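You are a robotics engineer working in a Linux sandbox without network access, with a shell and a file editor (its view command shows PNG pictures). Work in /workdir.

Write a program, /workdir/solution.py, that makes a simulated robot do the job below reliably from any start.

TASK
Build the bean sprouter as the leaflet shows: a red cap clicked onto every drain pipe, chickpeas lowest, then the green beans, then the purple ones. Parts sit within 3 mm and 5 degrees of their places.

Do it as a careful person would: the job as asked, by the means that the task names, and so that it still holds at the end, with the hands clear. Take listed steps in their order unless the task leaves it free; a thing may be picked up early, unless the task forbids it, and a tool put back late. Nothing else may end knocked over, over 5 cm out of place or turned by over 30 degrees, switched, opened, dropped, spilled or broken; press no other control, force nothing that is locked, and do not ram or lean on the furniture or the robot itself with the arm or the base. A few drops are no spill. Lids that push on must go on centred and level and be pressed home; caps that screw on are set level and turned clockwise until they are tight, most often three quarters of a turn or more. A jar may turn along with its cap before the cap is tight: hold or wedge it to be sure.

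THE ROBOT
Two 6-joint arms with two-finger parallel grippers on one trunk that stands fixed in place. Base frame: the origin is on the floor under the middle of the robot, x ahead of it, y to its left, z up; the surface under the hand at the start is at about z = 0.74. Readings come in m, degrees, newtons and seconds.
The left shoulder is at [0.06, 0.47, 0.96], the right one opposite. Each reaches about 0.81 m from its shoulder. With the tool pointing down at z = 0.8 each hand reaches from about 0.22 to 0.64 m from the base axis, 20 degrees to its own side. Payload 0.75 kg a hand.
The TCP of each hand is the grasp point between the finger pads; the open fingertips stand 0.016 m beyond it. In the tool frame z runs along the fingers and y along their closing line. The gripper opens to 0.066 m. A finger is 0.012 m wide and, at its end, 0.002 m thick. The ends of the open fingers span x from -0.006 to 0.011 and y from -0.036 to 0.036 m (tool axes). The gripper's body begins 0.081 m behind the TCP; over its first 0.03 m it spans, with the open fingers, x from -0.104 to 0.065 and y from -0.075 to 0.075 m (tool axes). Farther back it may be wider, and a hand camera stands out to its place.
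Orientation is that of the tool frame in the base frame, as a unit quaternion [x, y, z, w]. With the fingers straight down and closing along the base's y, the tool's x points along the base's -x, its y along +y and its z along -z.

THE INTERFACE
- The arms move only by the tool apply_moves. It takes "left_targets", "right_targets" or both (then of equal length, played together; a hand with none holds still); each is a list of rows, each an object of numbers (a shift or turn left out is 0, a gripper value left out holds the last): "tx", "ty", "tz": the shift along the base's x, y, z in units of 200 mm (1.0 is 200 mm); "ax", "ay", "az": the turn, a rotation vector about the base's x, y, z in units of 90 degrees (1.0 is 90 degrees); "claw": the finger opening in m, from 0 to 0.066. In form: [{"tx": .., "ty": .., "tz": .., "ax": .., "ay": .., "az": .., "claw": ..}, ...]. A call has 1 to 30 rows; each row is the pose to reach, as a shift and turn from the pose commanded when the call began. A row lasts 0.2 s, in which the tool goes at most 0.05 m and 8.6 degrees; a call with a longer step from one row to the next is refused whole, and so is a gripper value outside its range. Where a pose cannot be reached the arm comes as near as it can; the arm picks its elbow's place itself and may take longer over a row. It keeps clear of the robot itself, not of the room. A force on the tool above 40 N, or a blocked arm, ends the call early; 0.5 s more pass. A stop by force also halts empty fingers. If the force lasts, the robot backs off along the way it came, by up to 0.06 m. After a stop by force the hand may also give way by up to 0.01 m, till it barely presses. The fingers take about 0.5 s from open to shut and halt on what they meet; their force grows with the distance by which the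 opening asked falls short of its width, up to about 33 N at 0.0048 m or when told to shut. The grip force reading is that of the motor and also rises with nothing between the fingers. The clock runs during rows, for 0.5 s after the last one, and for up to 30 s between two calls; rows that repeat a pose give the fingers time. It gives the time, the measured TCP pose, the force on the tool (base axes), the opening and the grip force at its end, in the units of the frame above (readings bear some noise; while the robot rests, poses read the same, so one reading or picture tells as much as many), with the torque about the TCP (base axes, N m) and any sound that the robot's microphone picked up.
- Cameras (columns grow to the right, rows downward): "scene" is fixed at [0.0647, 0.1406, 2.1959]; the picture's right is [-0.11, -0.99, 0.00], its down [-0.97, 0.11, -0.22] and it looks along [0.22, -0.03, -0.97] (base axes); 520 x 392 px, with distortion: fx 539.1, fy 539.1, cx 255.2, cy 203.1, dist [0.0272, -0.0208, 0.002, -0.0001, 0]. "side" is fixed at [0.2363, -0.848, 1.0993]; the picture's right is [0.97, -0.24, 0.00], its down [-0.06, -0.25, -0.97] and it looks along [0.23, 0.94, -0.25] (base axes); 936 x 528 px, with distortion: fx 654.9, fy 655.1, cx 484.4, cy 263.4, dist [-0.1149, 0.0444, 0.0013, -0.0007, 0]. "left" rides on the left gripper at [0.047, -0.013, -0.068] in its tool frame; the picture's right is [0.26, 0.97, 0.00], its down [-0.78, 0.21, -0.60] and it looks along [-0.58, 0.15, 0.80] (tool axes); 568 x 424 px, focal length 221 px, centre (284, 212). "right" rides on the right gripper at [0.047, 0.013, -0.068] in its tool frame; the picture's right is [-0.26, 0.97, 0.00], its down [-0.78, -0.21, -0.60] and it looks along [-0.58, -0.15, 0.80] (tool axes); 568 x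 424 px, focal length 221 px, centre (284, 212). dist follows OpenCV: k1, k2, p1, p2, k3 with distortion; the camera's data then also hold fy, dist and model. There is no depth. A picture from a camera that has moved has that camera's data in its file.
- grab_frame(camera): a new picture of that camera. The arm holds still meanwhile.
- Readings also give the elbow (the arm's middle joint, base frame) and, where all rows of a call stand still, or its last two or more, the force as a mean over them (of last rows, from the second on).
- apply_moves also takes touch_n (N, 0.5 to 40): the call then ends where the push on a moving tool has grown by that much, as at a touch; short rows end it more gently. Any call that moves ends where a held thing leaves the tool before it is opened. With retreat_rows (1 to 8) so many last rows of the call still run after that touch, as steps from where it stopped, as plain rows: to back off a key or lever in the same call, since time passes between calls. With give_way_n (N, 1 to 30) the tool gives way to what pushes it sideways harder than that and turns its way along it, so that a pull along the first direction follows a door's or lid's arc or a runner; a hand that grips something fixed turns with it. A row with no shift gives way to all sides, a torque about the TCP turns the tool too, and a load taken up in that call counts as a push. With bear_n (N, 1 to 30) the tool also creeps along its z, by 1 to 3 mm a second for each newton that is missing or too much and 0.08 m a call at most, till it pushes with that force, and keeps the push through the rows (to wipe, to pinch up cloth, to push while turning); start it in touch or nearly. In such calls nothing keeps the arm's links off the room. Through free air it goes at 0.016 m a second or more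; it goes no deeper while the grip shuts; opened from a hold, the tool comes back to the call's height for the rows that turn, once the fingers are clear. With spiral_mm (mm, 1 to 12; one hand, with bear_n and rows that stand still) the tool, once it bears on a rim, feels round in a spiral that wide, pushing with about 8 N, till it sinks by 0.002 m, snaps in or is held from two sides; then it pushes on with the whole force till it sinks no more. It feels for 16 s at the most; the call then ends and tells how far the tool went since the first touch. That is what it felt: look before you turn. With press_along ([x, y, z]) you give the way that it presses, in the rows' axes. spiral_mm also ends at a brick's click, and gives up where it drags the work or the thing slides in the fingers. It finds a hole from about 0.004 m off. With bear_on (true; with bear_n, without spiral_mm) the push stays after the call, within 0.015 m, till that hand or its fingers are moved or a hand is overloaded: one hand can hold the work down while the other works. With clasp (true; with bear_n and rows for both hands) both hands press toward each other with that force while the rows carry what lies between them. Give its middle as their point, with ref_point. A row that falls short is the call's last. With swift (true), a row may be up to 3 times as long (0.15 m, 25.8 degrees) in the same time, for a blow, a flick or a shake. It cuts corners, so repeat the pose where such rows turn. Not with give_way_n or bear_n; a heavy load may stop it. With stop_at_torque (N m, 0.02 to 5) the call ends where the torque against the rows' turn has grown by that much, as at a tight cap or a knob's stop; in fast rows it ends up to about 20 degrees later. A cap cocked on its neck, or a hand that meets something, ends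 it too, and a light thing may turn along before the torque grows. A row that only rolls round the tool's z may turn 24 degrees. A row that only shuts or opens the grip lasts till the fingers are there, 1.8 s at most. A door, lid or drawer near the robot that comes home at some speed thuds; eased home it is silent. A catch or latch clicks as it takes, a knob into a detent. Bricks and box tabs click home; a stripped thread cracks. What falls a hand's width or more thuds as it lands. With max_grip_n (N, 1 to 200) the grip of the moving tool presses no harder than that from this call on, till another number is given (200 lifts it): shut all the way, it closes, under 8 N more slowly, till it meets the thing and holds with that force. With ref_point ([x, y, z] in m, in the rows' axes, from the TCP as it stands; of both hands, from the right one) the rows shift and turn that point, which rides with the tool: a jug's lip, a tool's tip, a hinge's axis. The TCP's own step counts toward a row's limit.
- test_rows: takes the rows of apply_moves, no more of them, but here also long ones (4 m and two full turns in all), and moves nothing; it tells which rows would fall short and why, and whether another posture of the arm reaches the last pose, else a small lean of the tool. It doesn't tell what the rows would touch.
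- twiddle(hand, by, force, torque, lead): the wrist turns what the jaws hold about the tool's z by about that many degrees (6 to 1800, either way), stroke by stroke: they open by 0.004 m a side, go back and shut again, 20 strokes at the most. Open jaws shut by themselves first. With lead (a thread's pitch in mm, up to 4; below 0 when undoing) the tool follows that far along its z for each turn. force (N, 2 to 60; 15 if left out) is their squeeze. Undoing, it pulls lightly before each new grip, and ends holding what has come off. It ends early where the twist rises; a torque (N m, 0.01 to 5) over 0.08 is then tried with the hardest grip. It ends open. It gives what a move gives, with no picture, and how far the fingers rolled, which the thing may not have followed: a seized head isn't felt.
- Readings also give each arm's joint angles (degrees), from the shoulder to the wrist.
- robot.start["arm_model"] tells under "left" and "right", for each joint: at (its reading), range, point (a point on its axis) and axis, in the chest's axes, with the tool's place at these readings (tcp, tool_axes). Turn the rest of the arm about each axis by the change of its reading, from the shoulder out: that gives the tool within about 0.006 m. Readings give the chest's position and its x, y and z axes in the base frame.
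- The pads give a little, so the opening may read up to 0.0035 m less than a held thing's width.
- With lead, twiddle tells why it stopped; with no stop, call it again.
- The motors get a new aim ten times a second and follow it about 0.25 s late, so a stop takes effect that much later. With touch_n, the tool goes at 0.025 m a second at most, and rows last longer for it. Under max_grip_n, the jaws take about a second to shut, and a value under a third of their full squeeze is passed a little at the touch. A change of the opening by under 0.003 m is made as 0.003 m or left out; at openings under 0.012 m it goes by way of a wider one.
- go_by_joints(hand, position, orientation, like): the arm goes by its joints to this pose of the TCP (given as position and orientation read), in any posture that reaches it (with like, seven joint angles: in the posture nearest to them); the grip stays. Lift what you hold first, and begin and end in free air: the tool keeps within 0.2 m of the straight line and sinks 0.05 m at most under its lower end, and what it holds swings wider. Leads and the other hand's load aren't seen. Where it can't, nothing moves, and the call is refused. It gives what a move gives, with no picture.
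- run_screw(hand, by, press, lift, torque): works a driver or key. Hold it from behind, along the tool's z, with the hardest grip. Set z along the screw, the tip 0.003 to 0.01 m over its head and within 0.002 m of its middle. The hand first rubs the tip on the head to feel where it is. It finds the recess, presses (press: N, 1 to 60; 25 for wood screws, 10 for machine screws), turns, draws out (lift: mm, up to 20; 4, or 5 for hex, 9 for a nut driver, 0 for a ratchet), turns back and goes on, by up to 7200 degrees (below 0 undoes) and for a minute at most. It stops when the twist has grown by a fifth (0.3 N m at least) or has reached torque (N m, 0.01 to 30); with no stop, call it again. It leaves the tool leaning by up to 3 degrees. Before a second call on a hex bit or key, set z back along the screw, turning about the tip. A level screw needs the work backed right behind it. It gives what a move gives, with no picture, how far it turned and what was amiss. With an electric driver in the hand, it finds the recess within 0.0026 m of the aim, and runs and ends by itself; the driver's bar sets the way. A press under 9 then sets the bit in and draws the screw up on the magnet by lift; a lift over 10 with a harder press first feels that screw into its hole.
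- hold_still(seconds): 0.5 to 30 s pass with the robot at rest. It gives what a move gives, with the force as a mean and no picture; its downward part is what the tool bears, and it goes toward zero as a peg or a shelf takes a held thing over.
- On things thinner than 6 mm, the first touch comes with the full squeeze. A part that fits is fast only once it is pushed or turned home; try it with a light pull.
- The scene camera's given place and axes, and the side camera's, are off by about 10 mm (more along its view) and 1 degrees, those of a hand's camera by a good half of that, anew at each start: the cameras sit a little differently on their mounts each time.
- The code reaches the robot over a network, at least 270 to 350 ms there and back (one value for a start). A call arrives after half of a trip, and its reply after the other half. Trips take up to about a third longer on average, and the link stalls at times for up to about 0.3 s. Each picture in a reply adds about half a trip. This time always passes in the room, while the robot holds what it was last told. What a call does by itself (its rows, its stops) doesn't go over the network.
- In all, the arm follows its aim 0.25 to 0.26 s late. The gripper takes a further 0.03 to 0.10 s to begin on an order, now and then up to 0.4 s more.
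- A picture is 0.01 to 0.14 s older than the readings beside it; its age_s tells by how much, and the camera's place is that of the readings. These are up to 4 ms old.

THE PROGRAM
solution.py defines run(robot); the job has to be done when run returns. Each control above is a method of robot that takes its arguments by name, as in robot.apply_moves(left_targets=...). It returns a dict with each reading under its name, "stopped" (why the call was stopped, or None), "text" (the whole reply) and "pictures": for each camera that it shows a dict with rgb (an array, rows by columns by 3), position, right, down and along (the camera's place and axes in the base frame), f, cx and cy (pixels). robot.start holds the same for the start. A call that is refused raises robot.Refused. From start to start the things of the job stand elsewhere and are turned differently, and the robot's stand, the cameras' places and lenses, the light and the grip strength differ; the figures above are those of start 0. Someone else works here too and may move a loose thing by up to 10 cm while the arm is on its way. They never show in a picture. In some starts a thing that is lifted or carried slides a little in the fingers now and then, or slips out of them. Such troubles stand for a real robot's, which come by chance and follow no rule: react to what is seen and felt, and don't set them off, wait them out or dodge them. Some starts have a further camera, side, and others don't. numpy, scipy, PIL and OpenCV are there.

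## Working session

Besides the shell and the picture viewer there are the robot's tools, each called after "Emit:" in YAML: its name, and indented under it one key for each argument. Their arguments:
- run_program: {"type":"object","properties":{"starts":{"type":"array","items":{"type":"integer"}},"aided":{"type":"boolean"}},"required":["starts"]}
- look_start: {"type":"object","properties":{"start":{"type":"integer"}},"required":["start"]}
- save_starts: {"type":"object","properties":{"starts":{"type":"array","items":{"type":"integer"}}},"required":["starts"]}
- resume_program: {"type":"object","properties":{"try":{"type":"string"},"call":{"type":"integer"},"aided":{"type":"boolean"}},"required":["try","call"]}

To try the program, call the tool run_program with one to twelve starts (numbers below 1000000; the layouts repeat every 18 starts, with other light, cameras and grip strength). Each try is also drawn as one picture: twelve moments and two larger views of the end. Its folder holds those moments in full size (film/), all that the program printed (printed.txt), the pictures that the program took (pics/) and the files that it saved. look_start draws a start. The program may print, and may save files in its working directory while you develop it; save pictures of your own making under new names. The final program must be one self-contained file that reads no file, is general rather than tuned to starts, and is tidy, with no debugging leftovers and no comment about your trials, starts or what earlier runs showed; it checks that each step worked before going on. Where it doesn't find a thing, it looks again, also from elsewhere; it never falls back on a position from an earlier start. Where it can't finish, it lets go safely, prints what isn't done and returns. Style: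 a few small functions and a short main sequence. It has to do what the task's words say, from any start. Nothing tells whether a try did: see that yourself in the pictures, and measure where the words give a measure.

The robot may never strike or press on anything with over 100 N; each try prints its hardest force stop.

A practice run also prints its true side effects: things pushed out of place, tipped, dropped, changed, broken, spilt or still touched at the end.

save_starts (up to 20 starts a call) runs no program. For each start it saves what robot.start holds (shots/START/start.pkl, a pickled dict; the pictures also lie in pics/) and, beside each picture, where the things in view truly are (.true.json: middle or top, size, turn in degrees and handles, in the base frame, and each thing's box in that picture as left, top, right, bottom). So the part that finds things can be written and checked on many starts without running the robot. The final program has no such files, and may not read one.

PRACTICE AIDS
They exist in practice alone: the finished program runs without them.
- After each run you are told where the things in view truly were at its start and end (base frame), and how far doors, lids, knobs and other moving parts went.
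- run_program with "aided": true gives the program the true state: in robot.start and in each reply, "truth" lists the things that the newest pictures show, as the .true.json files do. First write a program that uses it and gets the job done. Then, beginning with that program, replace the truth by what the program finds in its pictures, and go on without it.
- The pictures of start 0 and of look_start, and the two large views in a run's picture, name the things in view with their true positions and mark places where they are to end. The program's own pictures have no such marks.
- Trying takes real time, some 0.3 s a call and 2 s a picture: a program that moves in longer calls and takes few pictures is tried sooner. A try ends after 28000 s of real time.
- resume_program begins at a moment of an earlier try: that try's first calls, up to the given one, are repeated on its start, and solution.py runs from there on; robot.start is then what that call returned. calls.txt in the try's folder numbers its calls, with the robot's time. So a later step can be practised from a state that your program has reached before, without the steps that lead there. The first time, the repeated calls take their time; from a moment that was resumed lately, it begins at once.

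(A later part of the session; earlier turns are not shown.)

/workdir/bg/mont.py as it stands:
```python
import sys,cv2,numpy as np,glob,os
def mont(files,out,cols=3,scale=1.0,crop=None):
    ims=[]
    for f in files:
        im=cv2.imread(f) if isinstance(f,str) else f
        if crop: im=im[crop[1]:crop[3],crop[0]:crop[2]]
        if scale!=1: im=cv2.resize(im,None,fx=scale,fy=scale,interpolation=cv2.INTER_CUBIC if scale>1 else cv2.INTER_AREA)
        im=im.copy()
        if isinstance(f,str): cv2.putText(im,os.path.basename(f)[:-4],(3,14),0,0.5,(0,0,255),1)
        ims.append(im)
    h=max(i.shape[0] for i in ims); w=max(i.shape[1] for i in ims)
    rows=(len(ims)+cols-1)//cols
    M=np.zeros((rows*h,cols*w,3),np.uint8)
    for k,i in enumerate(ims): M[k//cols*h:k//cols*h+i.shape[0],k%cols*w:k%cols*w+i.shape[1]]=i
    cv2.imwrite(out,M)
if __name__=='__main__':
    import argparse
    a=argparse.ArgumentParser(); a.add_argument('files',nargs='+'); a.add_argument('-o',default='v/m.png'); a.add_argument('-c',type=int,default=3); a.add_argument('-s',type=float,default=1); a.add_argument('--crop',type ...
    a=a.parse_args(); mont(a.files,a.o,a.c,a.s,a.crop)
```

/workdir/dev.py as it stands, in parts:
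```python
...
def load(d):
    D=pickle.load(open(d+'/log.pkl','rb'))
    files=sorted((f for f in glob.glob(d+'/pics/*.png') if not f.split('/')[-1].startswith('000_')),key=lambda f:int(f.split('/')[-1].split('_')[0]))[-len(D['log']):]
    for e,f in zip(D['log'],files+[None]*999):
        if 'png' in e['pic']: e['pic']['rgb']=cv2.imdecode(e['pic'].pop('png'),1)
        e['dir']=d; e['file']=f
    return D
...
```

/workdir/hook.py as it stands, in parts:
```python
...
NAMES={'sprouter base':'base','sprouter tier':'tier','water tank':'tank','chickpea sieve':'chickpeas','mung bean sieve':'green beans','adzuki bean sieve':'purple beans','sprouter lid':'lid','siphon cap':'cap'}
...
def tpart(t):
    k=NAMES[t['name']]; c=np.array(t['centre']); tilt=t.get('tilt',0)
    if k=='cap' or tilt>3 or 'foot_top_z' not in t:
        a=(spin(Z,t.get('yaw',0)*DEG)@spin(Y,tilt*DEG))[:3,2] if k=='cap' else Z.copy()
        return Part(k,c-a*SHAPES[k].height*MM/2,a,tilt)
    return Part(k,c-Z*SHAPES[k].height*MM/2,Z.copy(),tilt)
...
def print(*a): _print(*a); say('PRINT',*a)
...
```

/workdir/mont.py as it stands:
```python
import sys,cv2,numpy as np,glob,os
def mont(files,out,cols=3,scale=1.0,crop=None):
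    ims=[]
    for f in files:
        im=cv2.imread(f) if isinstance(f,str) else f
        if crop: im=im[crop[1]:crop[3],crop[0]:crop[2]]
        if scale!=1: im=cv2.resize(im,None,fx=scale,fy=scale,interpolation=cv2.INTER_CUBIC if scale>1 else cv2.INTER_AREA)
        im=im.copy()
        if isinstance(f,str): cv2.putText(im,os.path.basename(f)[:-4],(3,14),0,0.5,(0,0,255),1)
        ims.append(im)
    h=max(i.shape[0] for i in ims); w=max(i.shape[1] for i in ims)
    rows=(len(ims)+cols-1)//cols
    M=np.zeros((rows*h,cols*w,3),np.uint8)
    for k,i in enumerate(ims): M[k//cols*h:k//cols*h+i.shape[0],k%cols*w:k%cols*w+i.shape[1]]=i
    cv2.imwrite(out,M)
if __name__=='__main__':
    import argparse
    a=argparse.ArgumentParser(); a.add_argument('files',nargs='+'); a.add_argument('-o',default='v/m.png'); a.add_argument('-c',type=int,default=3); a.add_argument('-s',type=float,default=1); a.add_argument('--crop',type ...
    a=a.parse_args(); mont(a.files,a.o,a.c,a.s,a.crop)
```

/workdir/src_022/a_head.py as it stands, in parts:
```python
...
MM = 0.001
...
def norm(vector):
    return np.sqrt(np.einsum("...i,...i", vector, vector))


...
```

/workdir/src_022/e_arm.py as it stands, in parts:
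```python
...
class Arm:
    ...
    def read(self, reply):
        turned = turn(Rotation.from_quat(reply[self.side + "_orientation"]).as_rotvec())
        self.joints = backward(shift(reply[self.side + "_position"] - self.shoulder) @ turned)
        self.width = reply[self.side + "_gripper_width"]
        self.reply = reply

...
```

Emit:
run_program:
  starts: [68,75,78,80,84,85,87,88,89,77,82,86]
  aided: true

```text
start 68: the program ran to its end; ended at 1414 s after 565 calls; force stops 0; side effects: none; picture: runs/022_start68/film.png
truly, at the start (base frame, m): sprouter base middle [0.536, -0.029, 0.762], turned 165.0 degrees; sprouter tier middle [0.557, 0.282, 0.774], turned -90.0 degrees; chickpea sieve middle [0.548, -0.205, 0.766], turned -88.0 degrees; sprouter tier middle [0.557, 0.138, 0.774], turned -90.0 degrees; mung bean sieve middle [0.587, -0.401, 0.766], turned 24.0 degrees; sprouter tier middle [0.412, 0.282, 0.774], turned -90.0 degrees; adzuki bean sieve middle [0.403, -0.211, 0.766], turned -88.0 degrees; water tank middle [0.412, 0.138, 0.774], turned -90.0 degrees; sprouter lid middle [0.408, -0.376, 0.77], turned -7.0 degrees; siphon cap middle [0.524, 0.374, 0.749], turned -87.0 degrees; siphon cap middle [0.311, 0.112, 0.761], turned 180.0 degrees; siphon cap middle [0.262, -0.351, 0.749], turned 179.0 degrees; siphon cap middle [0.267, -0.264, 0.752], turned 156.0 degrees; light bamboo board middle [0.457, 0.21, 0.75], turned -90.0 degrees; dark bamboo board middle [0.451, -0.281, 0.75], turned -88.0 degrees
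truly, at the end (base frame, m): sprouter base middle [0.33, -0.01, 0.762], turned 160.0 degrees; sprouter tier middle [0.331, -0.008, 0.839], turned -151.0 degrees; chickpea sieve middle [0.332, -0.009, 0.797], turned -10.0 degrees; sprouter tier middle [0.331, -0.009, 0.801], turned -114.0 degrees; mung bean sieve middle [0.331, -0.008, 0.835], turned 75.0 degrees; sprouter tier middle [0.331, -0.007, 0.877], turned -97.0 degrees; adzuki bean sieve middle [0.33, -0.007, 0.873], turned -11.0 degrees; water tank middle [0.331, -0.006, 0.915], turned -105.0 degrees; sprouter lid middle [0.331, -0.007, 0.949], turned -82.0 degrees; siphon cap middle [0.331, -0.006, 0.909], turned 138.0 degrees; siphon cap middle [0.331, -0.009, 0.795], turned -57.0 degrees; siphon cap middle [0.331, -0.007, 0.871], turned 36.0 degrees; siphon cap middle [0.331, -0.008, 0.833], turned 148.0 degrees
base: the base has moved
cap: no room to set the cap down
calls 565 pics 150 real 3227

start 75: the program ran to its end; ended at 1294 s after 513 calls; force stops 0; side effects: none; picture: runs/022_start75/film.png
truly, at the start (base frame, m): sprouter base middle [0.557, 0.115, 0.762], turned -90.0 degrees; sprouter tier middle [0.644, 0.475, 0.774], turned 3.0 degrees; chickpea sieve middle [0.574, -0.018, 0.766], turned 176.0 degrees; sprouter tier middle [0.599, 0.273, 0.774], turned -90.0 degrees; mung bean sieve middle [0.576, -0.178, 0.766], turned 74.0 degrees; sprouter tier middle [0.455, 0.506, 0.771], turned 5.0 degrees; adzuki bean sieve middle [0.451, -0.044, 0.766], turned -92.0 degrees; water tank middle [0.454, 0.272, 0.774], turned -90.0 degrees; sprouter lid middle [0.432, -0.231, 0.77], turned 9.0 degrees; siphon cap middle [0.491, 0.37, 0.761], turned 51.0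 degrees; siphon cap middle [0.439, 0.384, 0.761], turned 11.0 degrees; siphon cap middle [0.336, -0.13, 0.761], turned 21.0 degrees; siphon cap middle [0.344, -0.192, 0.764], turned -92.0 degrees; dark bamboo board middle [0.493, -0.118, 0.75], turned -92.0 degrees; light bamboo board middle [0.498, 0.344, 0.75], turned -90.0 degrees
truly, at the end (base frame, m): sprouter base middle [0.384, 0.106, 0.762], turned -94.0 degrees; sprouter tier middle [0.387, 0.107, 0.877], turned -53.0 degrees; chickpea sieve middle [0.385, 0.107, 0.797], turned -173.0 degrees; sprouter tier middle [0.385, 0.106, 0.801], turned -119.0 degrees; mung bean sieve middle [0.387, 0.107, 0.835], turned 100.0 degrees; sprouter tier middle [0.386, 0.106, 0.839], turned -50.0 degrees; adzuki bean sieve middle [0.387, 0.107, 0.873], turned -55.0 degrees; water tank middle [0.387, 0.106, 0.915], turned -110.0 degrees; sprouter lid middle [0.387, 0.106, 0.949], turned 101.0 degrees; siphon cap middle [0.387, 0.107, 0.871], turned 34.0 degrees; siphon cap middle [0.386, 0.106, 0.833], turned 57.0 degrees; siphon cap middle [0.385, 0.106, 0.795], turned -85.0 degrees; siphon cap middle [0.387, 0.106, 0.909], turned -81.0 degrees
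calls 513 pics 125 real 3007

start 78: the program ran to its end; ended at 1431 s after 578 calls; force stops 0; side effects: none; picture: runs/022_start78/film.png
truly, at the start (base frame, m): sprouter base middle [0.524, -0.034, 0.762], turned 17.0 degrees; sprouter tier middle [0.637, 0.335, 0.772], turned -118.0 degrees; chickpea sieve middle [0.552, -0.223, 0.766], turned -19.0 degrees; sprouter tier middle [0.557, 0.138, 0.774], turned -90.0 degrees; mung bean sieve middle [0.588, -0.362, 0.766], turned 147.0 degrees; sprouter tier middle [0.412, 0.282, 0.774], turned -90.0 degrees; adzuki bean sieve middle [0.428, -0.2, 0.766], turned -90.0 degrees; water tank middle [0.412, 0.138, 0.774], turned -90.0 degrees; sprouter lid middle [0.434, -0.39, 0.77], turned 98.0 degrees; siphon cap middle [0.302, 0.344, 0.761], turned 143.0 degrees; siphon cap middle [0.31, 0.184, 0.761], turned -19.0 degrees; siphon cap middle [0.355, -0.196, 0.761], turned -41.0 degrees; siphon cap middle [0.322, -0.41, 0.761], turned -20.0 degrees; dark bamboo board middle [0.473, -0.272, 0.75], turned -90.0 degrees; light bamboo board middle [0.457, 0.21, 0.75], turned -90.0 degrees
truly, at the end (base frame, m): sprouter base middle [0.342, -0.011, 0.762], turned 11.0 degrees; sprouter tier middle [0.345, -0.011, 0.877], turned -167.0 degrees; chickpea sieve middle [0.344, -0.01, 0.797], turned 10.0 degrees; sprouter tier middle [0.343, -0.011, 0.801], turned -110.0 degrees; mung bean sieve middle [0.345, -0.01, 0.835], turned -95.0 degrees; sprouter tier middle [0.344, -0.011, 0.839], turned -63.0 degrees; adzuki bean sieve middle [0.346, -0.011, 0.873], turned -67.0 degrees; water tank middle [0.345, -0.011, 0.915], turned -42.0 degrees; sprouter lid middle [0.346, -0.01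, 0.949], turned -78.0 degrees; siphon cap middle [0.344, -0.011, 0.833], turned 8.0 degrees; siphon cap middle [0.345, -0.011, 0.909], turned 118.0 degrees; siphon cap middle [0.343, -0.011, 0.795], turned 34.0 degrees; siphon cap middle [0.345, -0.011, 0.871], turned 108.0 degrees
cap: no way to take the cap
cap: no way to take the cap
cap: no way to take the cap
cap: no way to take the cap
calls 578 pics 149 real 3377

start 80: the program ran to its end; ended at 1450 s after 585 calls; force stops 0; side effects: none; picture: runs/022_start80/film.png
truly, at the start (base frame, m): sprouter base middle [0.485, 0.063, 0.762], turned 78.0 degrees; sprouter tier middle [0.607, 0.382, 0.774], turned -90.0 degrees; chickpea sieve middle [0.607, -0.108, 0.766], turned -90.0 degrees; sprouter tier middle [0.607, 0.238, 0.774], turned -90.0 degrees; mung bean sieve middle [0.658, -0.295, 0.766], turned -47.0 degrees; sprouter tier middle [0.439, 0.446, 0.774], turned -144.0 degrees; adzuki bean sieve middle [0.462, -0.108, 0.766], turned -90.0 degrees; water tank middle [0.456, 0.278, 0.774], turned 104.0 degrees; sprouter lid middle [0.476, -0.255, 0.77], turned -137.0 degrees; siphon cap middle [0.581, 0.471, 0.749], turned -2.0 degrees; siphon cap middle [0.362, 0.23, 0.764], turned -90.0 degrees; siphon cap middle [0.349, -0.128, 0.761], turned -124.0 degrees; siphon cap middle [0.342, -0.277, 0.761], turned 118.0 degrees; dark bamboo board middle [0.507, -0.18, 0.75], turned -90.0 degrees; light bamboo board middle [0.507, 0.31, 0.75], turned -90.0 degrees
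truly, at the end (base frame, m): sprouter base middle [0.381, 0.042, 0.762], turned 82.0 degrees; sprouter tier middle [0.382, 0.04, 0.839], turned -142.0 degrees; chickpea sieve middle [0.382, 0.042, 0.797], turned -81.0 degrees; sprouter tier middle [0.382, 0.041, 0.801], turned -140.0 degrees; mung bean sieve middle [0.382, 0.04, 0.835], turned -13.0 degrees; sprouter tier middle [0.382, 0.039, 0.877], turned -145.0 degrees; adzuki bean sieve middle [0.382, 0.039, 0.873], turned -101.0 degrees; water tank middle [0.38, 0.038, 0.915], turned 106.0 degrees; sprouter lid middle [0.381, 0.037, 0.949], turned -35.0 degrees; siphon cap middle [0.38, 0.038, 0.909], turned 147.0 degrees; siphon cap middle [0.382, 0.04, 0.833], turned -110.0 degrees; siphon cap middle [0.382, 0.041, 0.795], turned 25.0 degrees; siphon cap middle [0.382, 0.039, 0.871], turned 77.0 degrees
calls 585 pics 147 real 3161

start 84: the program ran to its end; ended at 1251 s after 487 calls; force stops 0; side effects: none; picture: runs/022_start84/film.png
truly, at the start (base frame, m): sprouter base middle [0.497, -0.045, 0.762], turned 101.0 degrees; sprouter tier middle [0.582, 0.349, 0.774], turned 6.0 degrees; chickpea sieve middle [0.533, -0.26, 0.766], turned 178.0 degrees; sprouter tier middle [0.557, 0.138, 0.774], turned -90.0 degrees; mung bean sieve middle [0.609, -0.392, 0.766], turned -157.0 degrees; sprouter tier middle [0.412, 0.282, 0.774], turned -90.0 degrees; adzuki bean sieve middle [0.368, -0.216, 0.766], turned 88.0 degrees; water tank middle [0.412, 0.138, 0.774], turned -90.0 degrees; sprouter lid middle [0.402, -0.39, 0.77], turned 166.0 degrees; siphon cap middle [0.374, 0.371, 0.749], turned -41.0 degrees; siphon cap middle [0.294, 0.228, 0.761], turned 64.0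 degrees; siphon cap middle [0.263, -0.251, 0.752], turned 175.0 degrees; siphon cap middle [0.303, -0.447, 0.749], turned -4.0 degrees; light bamboo board middle [0.457, 0.21, 0.75], turned -90.0 degrees; dark bamboo board middle [0.457, -0.28, 0.75], turned -90.0 degrees
truly, at the end (base frame, m): sprouter base middle [0.334, -0.011, 0.762], turned 91.0 degrees; sprouter tier middle [0.334, -0.015, 0.877], turned -45.0 degrees; chickpea sieve middle [0.334, -0.011, 0.797], turned -144.0 degrees; sprouter tier middle [0.334, -0.012, 0.801], turned -103.0 degrees; mung bean sieve middle [0.334, -0.013, 0.835], turned -110.0 degrees; sprouter tier middle [0.334, -0.014, 0.839], turned -160.0 degrees; adzuki bean sieve middle [0.334, -0.015, 0.873], turned 104.0 degrees; water tank middle [0.334, -0.016, 0.915], turned -104.0 degrees; sprouter lid middle [0.334, -0.015, 0.949], turned 76.0 degrees; siphon cap middle [0.334, -0.015, 0.871], turned -48.0 degrees; siphon cap middle [0.334, -0.012, 0.795], turned 5.0 degrees; siphon cap middle [0.334, -0.014, 0.833], turned 110.0 degrees; siphon cap middle [0.334, -0.016, 0.909], turned -45.0 degrees
cap: the fingers do not get down to the cap
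calls 487 pics 128 real 2991

start 85: the program ran to its end; ended at 1341 s after 503 calls; force stops 0; side effects: none; picture: runs/022_start85/film.png
truly, at the start (base frame, m): sprouter base middle [0.544, 0.065, 0.762], turned -86.0 degrees; sprouter tier middle [0.556, 0.477, 0.77], turned -13.0 degrees; chickpea sieve middle [0.557, -0.113, 0.766], turned -90.0 degrees; sprouter tier middle [0.557, 0.238, 0.774], turned -90.0 degrees; mung bean sieve middle [0.615, -0.27, 0.766], turned 139.0 degrees; sprouter tier middle [0.361, 0.451, 0.774], turned 88.0 degrees; adzuki bean sieve middle [0.387, -0.086, 0.766], turned 24.0 degrees; water tank middle [0.412, 0.238, 0.774], turned -90.0 degrees; sprouter lid middle [0.412, -0.257, 0.77], turned -90.0 degrees; siphon cap middle [0.316, 0.356, 0.761], turned -38.0 degrees; siphon cap middle [0.521, 0.352, 0.761], turned -97.0 degrees; siphon cap middle [0.295, -0.102, 0.761], turned 153.0 degrees; siphon cap middle [0.297, -0.25, 0.761], turned 81.0 degrees; dark bamboo board middle [0.457, -0.185, 0.75], turned -90.0 degrees; light bamboo board middle [0.457, 0.31, 0.75], turned -90.0 degrees; sprouter leaflet middle [0.761, 0.162, 0.873], turned -90.0 degrees
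truly, at the end (base frame, m): sprouter base middle [0.332, 0.029, 0.762], turned -92.0 degrees; sprouter tier middle [0.334, 0.029, 0.839], turned -70.0 degrees; chickpea sieve middle [0.334, 0.029, 0.797], turned -61.0 degrees; sprouter tier middle [0.333, 0.029, 0.801], turned -122.0 degrees; mung bean sieve middle [0.335, 0.03, 0.835], turned -176.0 degrees; sprouter tier middle [0.334, 0.03, 0.877], turned 71.0 degrees; adzuki bean sieve middle [0.333, 0.03, 0.873], turned 7.0 degrees; water tank middle [0.334, 0.03, 0.915], turned -91.0 degrees; sprouter lid middle [0.334, 0.029, 0.949], turned -118.0 degrees; siphon cap middle [0.334, 0.03, 0.871], turned -15.0 degrees; siphon cap middle [0.334, 0.03, 0.909], turned -163.0 degrees; siphon cap middle [0.333, 0.029, 0.795], turned 35.0 degrees; siphon cap middle [0.334, 0.029, 0.833], turned 72.0 degrees
cap: the cap is not in the hand
calls 503 pics 137 real 2932

start 87: the program ran to its end; ended at 1183 s after 467 calls; force stops 0; side effects: none; picture: runs/022_start87/film.png
truly, at the start (base frame, m): sprouter base middle [0.559, 0.048, 0.762], turned 2.0 degrees; sprouter tier middle [0.594, 0.447, 0.774], turned 72.0 degrees; chickpea sieve middle [0.537, -0.108, 0.766], turned 94.0 degrees; sprouter tier middle [0.549, 0.236, 0.774], turned -86.0 degrees; mung bean sieve middle [0.557, -0.252, 0.766], turned -90.0 degrees; sprouter tier middle [0.395, 0.37, 0.774], turned -86.0 degrees; adzuki bean sieve middle [0.412, -0.108, 0.766], turned -90.0 degrees; water tank middle [0.404, 0.227, 0.774], turned -86.0 degrees; sprouter lid middle [0.412, -0.252, 0.77], turned -90.0 degrees; siphon cap middle [0.341, 0.467, 0.752], turned 94.0 degrees; siphon cap middle [0.282, 0.267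, 0.761], turned 127.0 degrees; siphon cap middle [0.316, -0.121, 0.761], turned 77.0 degrees; siphon cap middle [0.439, -0.368, 0.749], turned -156.0 degrees; dark bamboo board middle [0.457, -0.18, 0.75], turned -90.0 degrees; light bamboo board middle [0.445, 0.302, 0.75], turned -86.0 degrees
truly, at the end (base frame, m): sprouter base middle [0.332, 0.037, 0.762], turned 3.0 degrees; sprouter tier middle [0.336, 0.038, 0.877], turned 19.0 degrees; chickpea sieve middle [0.334, 0.039, 0.797], turned 128.0 degrees; sprouter tier middle [0.334, 0.038, 0.801], turned -106.0 degrees; mung bean sieve middle [0.335, 0.04, 0.835], turned -60.0 degrees; sprouter tier middle [0.335, 0.038, 0.839], turned -87.0 degrees; adzuki bean sieve middle [0.336, 0.039, 0.873], turned -87.0 degrees; water tank middle [0.336, 0.039, 0.915], turned -87.0 degrees; sprouter lid middle [0.336, 0.039, 0.949], turned -123.0 degrees; siphon cap middle [0.336, 0.038, 0.871], turned 59.0 degrees; siphon cap middle [0.335, 0.038, 0.833], turned 12.0 degrees; siphon cap middle [0.334, 0.038, 0.795], turned 56.0 degrees; siphon cap middle [0.336, 0.039, 0.909], turned -88.0 degrees
calls 467 pics 125 real 2937

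start 88: the program ran to its end; ended at 1224 s after 480 calls; force stops 0; side effects: none; picture: runs/022_start88/film.png
truly, at the start (base frame, m): sprouter base middle [0.533, 0.066, 0.762], turned -90.0 degrees; sprouter tier middle [0.578, 0.467, 0.774], turned -146.0 degrees; chickpea sieve middle [0.519, -0.139, 0.766], turned 176.0 degrees; sprouter tier middle [0.554, 0.248, 0.774], turned -85.0 degrees; mung bean sieve middle [0.571, -0.287, 0.766], turned -155.0 degrees; sprouter tier middle [0.382, 0.431, 0.774], turned 171.0 degrees; adzuki bean sieve middle [0.395, -0.099, 0.766], turned -88.0 degrees; water tank middle [0.409, 0.235, 0.774], turned -85.0 degrees; sprouter lid middle [0.399, -0.243, 0.77], turned -88.0 degrees; siphon cap middle [0.285, 0.44, 0.761], turned 66.0 degrees; siphon cap middle [0.343, 0.331, 0.761], turned 52.0 degrees; siphon cap middle [0.287, -0.127, 0.761], turned -2.0 degrees; siphon cap middle [0.287, -0.276, 0.761], turned -27.0 degrees; light bamboo board middle [0.448, 0.311, 0.75], turned -85.0 degrees; dark bamboo board middle [0.442, -0.17, 0.75], turned -88.0 degrees
truly, at the end (base frame, m): sprouter base middle [0.32, 0.053, 0.762], turned -89.0 degrees; sprouter tier middle [0.32, 0.05, 0.877], turned 146.0 degrees; chickpea sieve middle [0.32, 0.053, 0.797], turned -148.0 degrees; sprouter tier middle [0.32, 0.052, 0.801], turned -112.0 degrees; mung bean sieve middle [0.321, 0.052, 0.835], turned -50.0 degrees; sprouter tier middle [0.321, 0.051, 0.839], turned 148.0 degrees; adzuki bean sieve middle [0.321, 0.05, 0.873], turned -95.0 degrees; water tank middle [0.321, 0.051, 0.915], turned -107.0 degrees; sprouter lid middle [0.322, 0.051, 0.949], turned -124.0 degrees; siphon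 cap middle [0.321, 0.051, 0.909], turned 9.0 degrees; siphon cap middle [0.321, 0.051, 0.833], turned 16.0 degrees; siphon cap middle [0.32, 0.052, 0.795], turned 26.0 degrees; siphon cap middle [0.32, 0.05, 0.871], turned 29.0 degrees
base: the base has moved
calls 480 pics 132 real 2764

start 89: the program ran to its end; ended at 1371 s after 529 calls; force stops 0; side effects: none; picture: runs/022_start89/film.png
truly, at the start (base frame, m): sprouter base middle [0.506, 0.071, 0.762], turned -104.0 degrees; sprouter tier middle [0.619, 0.425, 0.774], turned 154.0 degrees; chickpea sieve middle [0.55, -0.095, 0.766], turned -82.0 degrees; sprouter tier middle [0.546, 0.254, 0.774], turned -95.0 degrees; mung bean sieve middle [0.548, -0.28, 0.766], turned -140.0 degrees; sprouter tier middle [0.442, 0.416, 0.774], turned 21.0 degrees; adzuki bean sieve middle [0.415, -0.112, 0.766], turned -92.0 degrees; water tank middle [0.401, 0.265, 0.774], turned -95.0 degrees; sprouter lid middle [0.411, -0.256, 0.77], turned -92.0 degrees; siphon cap middle [0.292, 0.33, 0.761], turned -35.0 degrees; siphon cap middle [0.293, 0.233, 0.761], turned 157.0 degrees; siphon cap middle [0.262, -0.061, 0.749], turned -116.0 degrees; siphon cap middle [0.311, -0.261, 0.764], turned -92.0 degrees; light bamboo board middle [0.452, 0.334, 0.75], turned -95.0 degrees; dark bamboo board middle [0.458, -0.185, 0.75], turned -92.0 degrees
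truly, at the end (base frame, m): sprouter base middle [0.345, 0.04, 0.762], turned -104.0 degrees; sprouter tier middle [0.347, 0.037, 0.877], turned 102.0 degrees; chickpea sieve middle [0.347, 0.04, 0.797], turned -53.0 degrees; sprouter tier middle [0.346, 0.039, 0.801], turned -122.0 degrees; mung bean sieve middle [0.347, 0.038, 0.835], turned -71.0 degrees; sprouter tier middle [0.347, 0.038, 0.839], turned 4.0 degrees; adzuki bean sieve middle [0.348, 0.037, 0.873], turned -101.0 degrees; water tank middle [0.348, 0.036, 0.915], turned -83.0 degrees; sprouter lid middle [0.347, 0.036, 0.949], turned 11.0 degrees; siphon cap middle [0.347, 0.037, 0.871], turned 10.0 degrees; siphon cap middle [0.347, 0.038, 0.833], turned 53.0 degrees; siphon cap middle [0.346, 0.039, 0.795], turned -41.0 degrees; siphon cap middle [0.348, 0.036, 0.909], turned 23.0 degrees
calls 529 pics 152 real 3097

start 77: the program ran to its end; ended at 1557 s after 600 calls; force stops 0; side effects: none; picture: runs/022_start77/film.png
truly, at the start (base frame, m): sprouter base middle [0.529, -0.141, 0.762], turned -90.0 degrees; sprouter tier middle [0.536, 0.249, 0.773], turned -107.0 degrees; chickpea sieve middle [0.523, -0.278, 0.766], turned -176.0 degrees; sprouter tier middle [0.54, 0.026, 0.774], turned -91.0 degrees; mung bean sieve middle [0.611, -0.471, 0.766], turned 114.0 degrees; sprouter tier middle [0.396, 0.171, 0.774], turned -91.0 degrees; adzuki bean sieve middle [0.412, -0.308, 0.766], turned -90.0 degrees; water tank middle [0.395, 0.027, 0.774], turned -91.0 degrees; sprouter lid middle [0.412, -0.452, 0.77], turned -90.0 degrees; siphon cap middle [0.391, 0.272, 0.749], turned 61.0 degrees; siphon cap middle [0.306, 0.257, 0.749], turned 74.0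 degrees; siphon cap middle [0.547, -0.36, 0.761], turned -12.0 degrees; siphon cap middle [0.299, -0.354, 0.761], turned -177.0 degrees; dark bamboo board middle [0.457, -0.38, 0.75], turned -90.0 degrees; light bamboo board middle [0.441, 0.099, 0.75], turned -91.0 degrees; red lead middle [0.606, -0.66, 0.743]
truly, at the end (base frame, m): sprouter base middle [0.329, -0.124, 0.762], turned -94.0 degrees; sprouter tier middle [0.331, -0.126, 0.877], turned 159.0 degrees; chickpea sieve middle [0.332, -0.124, 0.797], turned -141.0 degrees; sprouter tier middle [0.331, -0.125, 0.801], turned -110.0 degrees; mung bean sieve middle [0.331, -0.124, 0.835], turned 163.0 degrees; sprouter tier middle [0.331, -0.125, 0.839], turned -163.0 degrees; adzuki bean sieve middle [0.331, -0.126, 0.873], turned -67.0 degrees; water tank middle [0.331, -0.126, 0.915], turned -111.0 degrees; sprouter lid middle [0.33, -0.126, 0.949], turned -39.0 degrees; siphon cap middle [0.331, -0.126, 0.909], turned 12.0 degrees; siphon cap middle [0.331, -0.126, 0.871], turned 52.0 degrees; siphon cap middle [0.331, -0.125, 0.795], turned -3.0 degrees; siphon cap middle [0.331, -0.125, 0.833], turned 145.0 degrees
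cap: the cap has moved
cap: the cap is not in the hand
cap: no room to set the cap down
cap: no room to set the cap down
calls 600 pics 158 real 3270

start 82: the program ran to its end; ended at 1237 s after 480 calls; force stops 0; side effects: none; picture: runs/022_start82/film.png
truly, at the start (base frame, m): sprouter base middle [0.612, -0.085, 0.762], turned 67.0 degrees; sprouter tier middle [0.644, 0.263, 0.774], turned -107.0 degrees; chickpea sieve middle [0.593, -0.256, 0.766], turned -84.0 degrees; sprouter tier middle [0.607, 0.088, 0.774], turned -90.0 degrees; mung bean sieve middle [0.635, -0.437, 0.766], turned -18.0 degrees; sprouter tier middle [0.474, 0.3, 0.774], turned 26.0 degrees; adzuki bean sieve middle [0.459, -0.277, 0.766], turned -73.0 degrees; water tank middle [0.466, 0.122, 0.774], turned -94.0 degrees; sprouter lid middle [0.49, -0.455, 0.77], turned 92.0 degrees; siphon cap middle [0.344, 0.33, 0.749], turned 86.0 degrees; siphon cap middle [0.372, 0.062, 0.761], turned 130.0 degrees; siphon cap middle [0.32, -0.292, 0.752], turned 170.0 degrees; siphon cap middle [0.362, -0.41, 0.764], turned -90.0 degrees; dark bamboo board middle [0.507, -0.33, 0.75], turned -90.0 degrees; light bamboo board middle [0.507, 0.16, 0.75], turned -90.0 degrees
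truly, at the end (base frame, m): sprouter base middle [0.386, -0.057, 0.762], turned 65.0 degrees; sprouter tier middle [0.388, -0.058, 0.877], turned -146.0 degrees; chickpea sieve middle [0.387, -0.057, 0.797], turned -66.0 degrees; sprouter tier middle [0.387, -0.057, 0.801], turned -111.0 degrees; mung bean sieve middle [0.388, -0.056, 0.835], turned 14.0 degrees; sprouter tier middle [0.387, -0.057, 0.839], turned 55.0 degrees; adzuki bean sieve middle [0.389, -0.056, 0.873], turned -54.0 degrees; water tank middle [0.389, -0.058, 0.915], turned -131.0 degrees; sprouter lid middle [0.389, -0.057, 0.949], turned 120.0 degrees; siphon cap middle [0.389, -0.058, 0.909], turned -3.0 degrees; siphon cap middle [0.387, -0.057, 0.795], turned 139.0 degrees; siphon cap middle [0.387, -0.057, 0.833], turned 20.0 degrees; siphon cap middle [0.388, -0.058, 0.871], turned -50.0 degrees
green beans: the green beans has moved
calls 480 pics 129 real 2826

start 86: the program ran to its end; ended at 1336 s after 528 calls; force stops 0; side effects: none; picture: runs/022_start86/film.png
truly, at the start (base frame, m): sprouter base middle [0.536, -0.029, 0.762], turned 165.0 degrees; sprouter tier middle [0.557, 0.282, 0.774], turned -90.0 degrees; chickpea sieve middle [0.548, -0.205, 0.766], turned -88.0 degrees; sprouter tier middle [0.557, 0.138, 0.774], turned -90.0 degrees; mung bean sieve middle [0.587, -0.401, 0.766], turned 24.0 degrees; sprouter tier middle [0.412, 0.282, 0.774], turned -90.0 degrees; adzuki bean sieve middle [0.403, -0.211, 0.766], turned -88.0 degrees; water tank middle [0.412, 0.138, 0.774], turned -90.0 degrees; sprouter lid middle [0.408, -0.376, 0.77], turned -7.0 degrees; siphon cap middle [0.524, 0.374, 0.749], turned -87.0 degrees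; siphon cap middle [0.311, 0.112, 0.761], turned 180.0 degrees; siphon cap middle [0.262, -0.351, 0.749], turned 179.0 degrees; siphon cap middle [0.267, -0.264, 0.752], turned 156.0 degrees; dark bamboo board middle [0.451, -0.281, 0.75], turned -88.0 degrees; light bamboo board middle [0.457, 0.21, 0.75], turned -90.0 degrees; sprouter leaflet middle [0.757, -0.012, 0.873], turned -95.0 degrees
truly, at the end (base frame, m): sprouter base middle [0.338, -0.011, 0.762], turned 158.0 degrees; sprouter tier middle [0.34, -0.012, 0.839], turned -116.0 degrees; chickpea sieve middle [0.338, -0.009, 0.797], turned -49.0 degrees; sprouter tier middle [0.339, -0.011, 0.801], turned -114.0 degrees; mung bean sieve middle [0.34, -0.011, 0.835], turned 75.0 degrees; sprouter tier middle [0.341, -0.012, 0.877], turned -110.0 degrees; adzuki bean sieve middle [0.341, -0.012, 0.873], turned -67.0 degrees; water tank middle [0.342, -0.012, 0.915], turned -66.0 degrees; sprouter lid middle [0.342, -0.012, 0.949], turned -97.0 degrees; siphon cap middle [0.342, -0.012, 0.909], turned 135.0 degrees; siphon cap middle [0.339, -0.011, 0.795], turned -70.0 degrees; siphon cap middle [0.341, -0.012, 0.871], turned 20.0 degrees; siphon cap middle [0.34, -0.012, 0.833], turned 133.0 degrees
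calls 528 pics 137 real 3029
```

```bash
cd /workdir && export OMP_NUM_THREADS=1 OPENBLAS_NUM_THREADS=1; cat v/allq.txt | cut -c1-200; cat > t51.py <<'E'
exec(open('dev.py').read())
for d in sys.argv[1:]:
    D=load('runs/'+d); L=D['log']; s=''; prev=None; print(d); b0=None; last=None
    for e in L:
        if e['tag']=='line_up': last=e
        if not e.get('truth'): continue
        T=[tpart(t) for t in e['truth'] if t['name'] in NAMES]; b=[t for t in T if t.kind=='base']
        if not b or e['tag'] not in('line_up','sight_stack/locate','locate','overviews/scene_view'): continue
        b=b[0]; up=sorted([t for t in T if t.kind in('tier','tank','lid') and norm((t.foot-b.foot)[:2])<.01 and abs((t.foot[2]-.779+.019)%.038-.019)<.003 and not(e['tag']=='line_up')],key=lambda t:t.foot[2])
        if not up: continue
        b0=b0 or b; f=lambda d:'%2d,%2d'%tuple((d[:2]/MM).round()); now='[%s] '%f(b.foot-b0.foot)+'  '.join(f(t.foot-b0.foot) for t in up)
        if last: print('  %3d %s %-5s'%(last['n'],last['cam'][0],last['held']['kind'][:5]),now); last=None
E
python3 t51.py 022_start84 022_start87 022_start80 022_start86
```

```text
== 2 11
      1 2 site [325.  30.] calls 336 time 872 cpu 51 tie:l0/0.3 cap:NoneNone/7.0 cap:NoneNone/7.0 cap:NoneNone/7.0 cap:NoneNone/7.0 cap:NoneNone/7.0 cap:l10/1.6 cap:l35/2
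      1 FAILED the cap could not be put in
     10 cap: no way to take the cap
== 7 11
      1 7 site [320.  40.] calls 417 time 1089 cpu 146 tie:l0/0.3 cap:NoneNone/7.0 cap:NoneNone/7.0 cap:NoneNone/7.0 cap:NoneNone/7.0 cap:NoneNone/7.0 cap:r0/0.5 cap:r28/
      1 FAILED the cap could not be put in
     12 cap: no way to take the cap
== 8 12
      1 8 site [380.  45.] calls 385 time 1028 cpu 63 tie:l0/0.4 cap:NoneNone/7.0 cap:r10/1.5 cap:r28/1.6 cap:NoneNone/7.0 cap:r10/0.9 chi:r28/2.3 tie:l0/0.2 cap:l20/2.8 
      1 FAILED the cap could not be put in
      6 cap: no way to take the cap
== 15 12
      1 15 site [325.  45.] calls 296 time 773 cpu 101 tie:l0/0.3 cap:NoneNone/7.0 cap:r10/0.7 cap:r35/1.7 cap:NoneNone/7.0 cap:r10/0.8 chi:r10/1.2 tie:l0/0.3 cap:l28/1.7
      1 FAILED the cap could not be put in
      6 cap: no way to take the cap
296 311 332 336 345 345 347 347 348 348 348 352 355 359 360 361 363 363 365 366 366 366 366 369 370 377 377 377 377 378 378 379 380 380 382 383 383 383 383 384 385 385 387 392 393 394 395 395 396 398 
022_start84
   94 l tier  [ 0, 0] -1, 0
  138 l cap   [-1, 0] -1,-1
  171 r chick [-2,-2] -2,-1
  197 l tier  [-2,-1] -2,-1  -2,-2
  223 r cap   [-2,-1] -2,-1  -1,-1
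  250 r green [-2,-1] -2,-2  -1,-3
  277 l tier  [-2,-1] -2,-2  -2,-3  -1,-3
  354 l cap   [-2,-1] -2,-2  -2,-3  -2,-3
  382 r purpl [-2,-1] -2,-2  -2,-4  -2,-4
  408 l tank  [-2,-1] -2,-2  -2,-4  -1,-4  -2,-5
  451 r cap   [-2,-1] -2,-2  -2,-4  -1,-4  -2,-5
  475 r lid   [-2,-1] -2,-2  -2,-4  -2,-5  -2,-6  -2,-5
022_start87
   92 l tier  [ 0, 0]  0, 0
  137 r cap   [ 0, 0]  0, 1
  160 r chick [ 0, 0]  0, 1
  187 l tier  [ 0, 1]  0, 1   0, 1
  248 l cap   [ 0, 1]  1, 2   2, 3
  280 r green [ 0, 1]  1, 2   2, 2
  306 l tier  [ 0, 1]  1, 2   2, 2   2, 2
  331 l cap   [ 0, 1]  1, 2   3, 3   3, 4
  363 r purpl [ 0, 1]  1, 2   3, 3   3, 3
  390 l tank  [ 0, 1]  2, 2   3, 2   4, 3   5, 3
  434 r cap   [ 0, 1]  2, 2   3, 2   4, 3   5, 3
  456 r lid   [ 0, 1]  2, 2   3, 2   4, 2   4, 3   4, 3
022_start80
   92 l tier  [ 0, 0] -1, 0
  129 l tier  [-3, 2] -2, 1
  196 r cap   [-3, 1] -4, 0
  226 r chick [-4,-1] -5,-1
  251 l tier  [-4,-1] -5,-2  -5,-2
  278 l cap   [-5,-1] -5,-2  -6,-3
  310 r green [-5,-1] -5,-2  -6,-2
  340 l tier  [-5,-1] -4,-2  -5,-3  -4,-4
  387 r cap   [-5,-1] -4,-2  -4,-3  -4,-3
  411 r purpl [-5,-1] -4,-2  -4,-2  -2,-2
  439 l tank  [-5,-1] -4,-2  -3,-2  -2,-1  -2,-2
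  502 l cap   [-5,-1] -4,-2  -3,-2  -3,-1  -3,-1
  531 r lid   [-5,-1] -4,-2  -4,-2  -3,-3  -5,-4  -2,-2
  573 l lid   [-5,-1] -4,-2  -4,-3  -4,-4  -6,-5  -5,-6
022_start86
   94 l tier  [ 0, 0]  0,-1
  157 l cap   [ 1,-1]  1,-2
  191 r chick [ 0,-1]  0,-2
  215 l tier  [ 0, 0] -1,-1  -1,-1
  280 r cap   [ 0, 0] -1,-1   0, 0
  308 r green [ 0, 0]  0,-1   0, 0
  333 l tier  [ 0, 0]  0, 1   1, 1   2, 0
  394 r cap   [ 0, 0]  0, 1   2, 0   2,-1
  417 r purpl [ 0, 0]  1, 1   1, 0   2, 0
  444 l tank  [ 0, 0]  1, 1   1, 1   2, 0   2,-1
  490 l cap   [ 0, 0]  1, 0   2,-1   2,-1   3,-1
  516 r lid   [ 0, 0]  1, 0   2,-1   3,-1   4,-1   4,-1
```

```bash
cd /workdir && export OMP_NUM_THREADS=1 OPENBLAS_NUM_THREADS=1; for s in 68 78; do echo == $s; grep -B7 -A4 "PRINT cap" runs/022_start$s/trace.txt | cut -c1-190; done
```

```text
== 68
474|1196   plan cap 2.74 left tilt 20
474|1196   plan cap 7.00 None None
477|1206   refit left True cap [515. 374. 749.] lean 90.1 q 0.94 err [-9.2 -0.3 -0.2] tilt 90 moved [-0.2 -0.3  0.3]  cpu 0.71
478|1209    settle 0 [0.2 0.2 1. ] [-0.1 -0.1 -0. ]
479|1211    settle 0 [ 1.  -0.2  0.8] [-0.1 -0.3  0.1]
480|1213    grip 0.00 16.90
482|1216   held cap [517. 374. 806.] lean 94.7 q 0.81 err [-8.  -0.4 -2.5] tilt 90 shift [-1.3  1.8  1.7] [-1.4 -0.   4.3] w 16.90
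482|1216 PRINT cap: no room to set the cap down
486|1226   held cap [305. 330. 781.] lean 89.3 q 0.81 err [-8.  -0.6 -1.1] tilt 86 shift [-0.2  0.1  0.4] [ 0.2 -0.1 -0.7] w 16.90
488|1230    down [-0.3  0.  -1. ] [ 0.  -0.1 -0.2] False
489|1232    grip 30.04 29.80
490|1234   release (array([304.8, 342. , 760.5]), array([ -17.8,  350.1, -132.5]), 'F', [-1.2, 0.1, -0.2])
== 78
224|568   release (array([340. , -11.7, 818. ]), array([ 0.4, -0.8, 39. ]), 'F', [2.1, -2.5, -0.3])
226|570   refit left True tier [340. -11. 839.] lean 0.2 q 0.64 err [-3.   1.2  0.3] tilt 0 moved [-0.   0.8 -0.7] TRUE rel [ 0. -1. 38.] tilt 0 cpu 0.76
226|570 DONE tier real 1204
226|570 STEP cap
231|582   refit left True cap [313. 180. 761.] lean 89.9 q 0.99 err [1.5 0.1 0.1] tilt 89 moved [-2.6 -7.4  9.1]  cpu 1.30
231|582   plan cap 7.00 None None
231|582   plan cap 7.00 None None
231|582 PRINT cap: no way to take the cap
232|587    grip 66.00 65.80
238|599   refit left True cap [313. 180. 761.] lean 89.9 q 0.98 err [ 1.2 -0.1  0.2] tilt 89 moved [-3.  -7.6  9.1]  cpu 1.38
238|599   plan cap 7.00 None None
238|599   plan cap 7.00 None None
238|599 PRINT cap: no way to take the cap
239|605    grip 66.00 65.80
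244|616   refit right False cap [340. -11. 833.] lean 0.0 q 0.00 err [-3.4  0.1 38. ] tilt 0 moved [0. 0. 0.] TRUE rel [  0.   1. -34.] tilt 0 cpu 0.08
246|619   refit right False cap [340. -11. 833.] lean 0.0 q 0.00 err [-3.4  0.1 38. ] tilt 0 moved [0. 0. 0.] TRUE rel [  0.   1. -34.] tilt 0 cpu 0.09
248|622   refit right True tier [339. -10. 838.] lean 0.3 q 0.47 err [-4.2  1.7 -1.5] tilt 0 moved [-0.9  0.6 -1.5] TRUE rel [0. 0. 0.] tilt 0 cpu 0.34
--
363|914   release (array([340.7, -11.7, 856.2]), array([ 0.5,  0.5, 39.2]), 'F', [-2.4, 2.7, -1.9])
365|917   refit left True tier [340. -11. 877.] lean 0.4 q 0.60 err [-3.9  1.1  0.4] tilt 0 moved [-0.6  1.  -0.8] TRUE rel [ 1. -1. 38.] tilt 0 cpu 0.68
365|917 DONE tier real 1992
365|917 STEP cap
370|928   refit left True cap [314. 181. 761.] lean 89.9 q 0.97 err [ 1.5  0.6 -0.2] tilt 89 moved [-2.5 -6.9  8.8]  cpu 1.37
370|928   plan cap 7.00 None None
370|928   plan cap 7.00 None None
370|928 PRINT cap: no way to take the cap
371|934    grip 66.00 66.10
377|946   refit left True cap [314. 180. 761.] lean 89.9 q 0.91 err [ 1.6  0.2 -0.1] tilt 89 moved [-2.5 -7.4  8.8]  cpu 1.56
377|946   plan cap 7.00 None None
377|946   plan cap 7.00 None None
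377|946 PRINT cap: no way to take the cap
378|952    grip 66.00 66.10
383|962   refit right False cap [340. -12. 871.] lean 0.0 q 0.00 err [-2.8 -1.2 38. ] tilt 0 moved [0. 0. 0.] TRUE rel [ -1.   1. -34.] tilt 0 cpu 0.10
385|966   refit right False cap [340. -12. 871.] lean 0.0 q 0.00 err [-2.8 -1.2 38. ] tilt 0 moved [0. 0. 0.] TRUE rel [ -1.   1. -34.] tilt 0 cpu 0.08
387|969   refit right True tier [340. -10. 876.] lean 0.3 q 0.56 err [-4.3  2.  -0.8] tilt 0 moved [-0.4  2.3 -0.8] TRUE rel [0. 0. 0.] tilt 0 cpu 0.37
```

```bash
cd /workdir && export OMP_NUM_THREADS=1 OPENBLAS_NUM_THREADS=1; for s in 77 85 84; do echo == $s; grep -B8 -A3 "PRINT cap" runs/022_start$s/trace.txt | cut -c1-190; done
```

```text
== 77
119|325   held cap [ 315. -265.  781.] lean 90.0 q 0.80 err [-5.  -0.8 -0.4] tilt 93 shift [-0.1 -0.2  0.3] [ 0.  -0.3 -0.1] w 17.00
121|329    down [ 1.4 -0.7  1.1] [ 0.1 -0.3 -0.1] False
122|331    grip 30.04 30.00
123|334   release (array([ 313.4, -254.1,  762.6]), array([ -10.8, -128.7,  -16.4]), 'F', [0.4, 0.1, -0.4])
125|336   refit right True cap [ 319. -259.  761.] lean 90.0 q 0.85 err [-4.8  1.  -0.1] tilt 89 moved [  9.  -16.5  -1.7]  cpu 1.52
125|336   plan cap 4.38 right tilt 20
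125|336   plan cap 0.50 right tilt 0
127|343   refit right True cap [ 319. -261.  761.] lean 90.0 q 0.88 err [-4.8 -1.1 -0.1] tilt 89 moved [-6.3 21.  -0. ]  cpu 1.41
127|343 PRINT cap: the cap has moved
128|347    grip 66.00 66.00
135|363   refit right True cap [ 319. -261.  761.] lean 89.9 q 0.92 err [-4.5 -1.  -0.1] tilt 89 moved [-4.6 14.   8.9]  cpu 1.16
135|363   plan cap 1.67 right tilt 28
135|363   plan cap 7.00 None None
137|370   refit right True cap [ 320. -262.  761.] lean 90.0 q 1.00 err [-4.3 -1.5  0.1] tilt 89 moved [ 0.3 -0.6  0.2]  cpu 1.23
138|374    settle 0 [0.6 0.2 0.4] [-0.1  0.1 -0. ]
139|376    settle 0 [ 0.1  1.3 -0.5] [ 0.1  0.3 -0.1]
140|379    grip 0.00 0.00
142|381 PRINT cap: the cap is not in the hand
143|384    grip 12.00 12.00
146|390   refit right False cap [ 324. -125.  795.] lean 0.0 q 0.00 moved [0. 0. 0.]  cpu 0.09
148|394   refit right False cap [ 324. -125.  795.] lean 0.0 q 0.00 moved [0. 0. 0.]  cpu 0.08
--
156|410   refit right True cap [ 543. -366.  761.] lean 89.9 q 1.00 err [-4.9 -2.  -0.2] tilt 89 moved [-14.6   0.3   8.8]  cpu 1.28
156|410   plan cap 2.97 right tilt 20
156|410   plan cap 7.00 None None
158|418   refit right True cap [ 544. -365.  761.] lean 90.1 q 0.99 err [-4.4 -1.3  0.1] tilt 89 moved [0.5 0.6 0.3]  cpu 1.16
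159|422    settle 0 [ 1.3 -0.8  2.6] [ 0.3 -0.5 -0.3]
161|426    settle 1 [ 0.2 -0.6  1.9] [ 0.1 -0.  -0.2]
162|428    grip 0.00 16.70
164|431   held cap [ 546. -366.  817.] lean 95.1 q 0.77 err [-3.5 -1.5 -1.7] tilt 89 shift [-1.1 -0.8  1.4] [-1.4 -2.1  4.5] w 16.70
164|431 PRINT cap: no room to set the cap down
168|442   held cap [ 316. -501.  783.] lean 90.2 q 0.82 err [-4.2 -3.5 -1.2] tilt 83 shift [ 0.2  0.1 -0.6] [-0.1  0.6  0.4] w 16.70
170|446    down [ 0.8 -0.  -0.1] [ 0.2 -0.2  0.3] False
171|448    grip 30.14 30.70
--
510|1334   refit left True cap [391. 271. 749.] lean 90.0 q 0.84 err [ 0.3 -1.  -0.2] tilt 89 moved [-5.8  5.7  8.8]  cpu 1.19
510|1334   plan cap 3.60 left tilt 20
510|1334   plan cap 7.00 None None
512|1340   refit left True cap [393. 271. 749.] lean 90.0 q 0.97 err [ 1.8 -1.5 -0.2] tilt 89 moved [ 1.5 -0.5 -0.1]  cpu 1.23
513|1344    settle 0 [ 0.2 -1.2  1.6] [-0.2 -0.2 -0. ]
515|1348    settle 1 [0.3 0.1 0.2] [-0.1  0.1  0. ]
516|1350    grip 0.00 15.70
518|1352   held cap [396. 274. 809.] lean 93.0 q 0.58 err [ 2.9 -2.  -0.3] tilt 89 shift [-0.5  4.5  0. ] [-0.9 -2.1  2.9] w 15.70
518|1352 PRINT cap: no room to set the cap down
522|1364   held cap [299.  57. 781.] lean 89.0 q 0.72 err [-1.7  2.6 -0.3] tilt 87 shift [ 0.1 -0.1 -0.3] [ 0.2  1.2 -0.8] w 15.70
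524|1368    down [ 1.1 -1.4  0.7] [-0.3 -0.   0.1] False
525|1370    grip 30.07 29.70
== 85
103|294 STEP cap
108|306   refit right True cap [ 297. -107.  761.] lean 89.9 q 0.99 err [ 2.4 -5.3  0.1] tilt 90 moved [ 8.8 -2.8  9.1]  cpu 2.87
108|306   plan cap 3.36 right tilt 28
108|306   plan cap 7.00 None None
110|317   refit right True cap [ 298. -107.  761.] lean 90.0 q 0.93 err [ 2.8 -5.2  0.1] tilt 90 moved [0.3 0.1 0. ]  cpu 2.69
111|322    settle 0 [ 0.8 -0.7 -1. ] [-0.1  0.1 -0.1]
112|325    settle 0 [ 0.8 -0.2 -0. ] [ 0.2  0.  -0.3]
113|327    grip 0.00 0.00
115|329 PRINT cap: the cap is not in the hand
116|332    grip 12.00 11.80
122|347   refit right True cap [ 338. -187.  761.] lean 90.0 q 1.00 err [ 2.2 -5.   0.1] tilt 90 moved [-3.2 13.9  9.1]  cpu 1.12
122|347   plan cap 1.92 right tilt 28
== 84
289|762   refit left True tier [337. -17. 877.] lean 0.1 q 0.60 err [ 2.4 -4.1  0.4] tilt 0 moved [-0.3 -0.6 -2.4] TRUE rel [ 1.  0. 38.] tilt 0 cpu 0.46
289|762 DONE tier real 1701
289|762 STEP cap
294|773   refit left True cap [379. 367. 749.] lean 90.0 q 0.92 err [ 5.2 -3.7 -0. ] tilt 90 moved [-2.5 13.1  9. ]  cpu 1.68
294|773   plan cap 7.00 None None
294|773   plan cap 3.19 left tilt 20
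296|781   refit left True cap [379. 367. 749.] lean 89.9 q 0.99 err [ 4.7 -3.6  0.1] tilt 90 moved [-0.5  0.1  0.1]  cpu 0.96
297|785    settle 0 [ 1.5 -0.5  0.9] [-0.  -0.4 -0. ]
298|787 PRINT cap: the fingers do not get down to the cap
299|789    grip 47.00 46.50
306|804   refit left True cap [380. 367. 749.] lean 90.0 q 1.00 err [ 5.6 -4.  -0.1] tilt 90 moved [-2.1 13.5  8.9]  cpu 2.25
306|804   plan cap 7.00 None None
```

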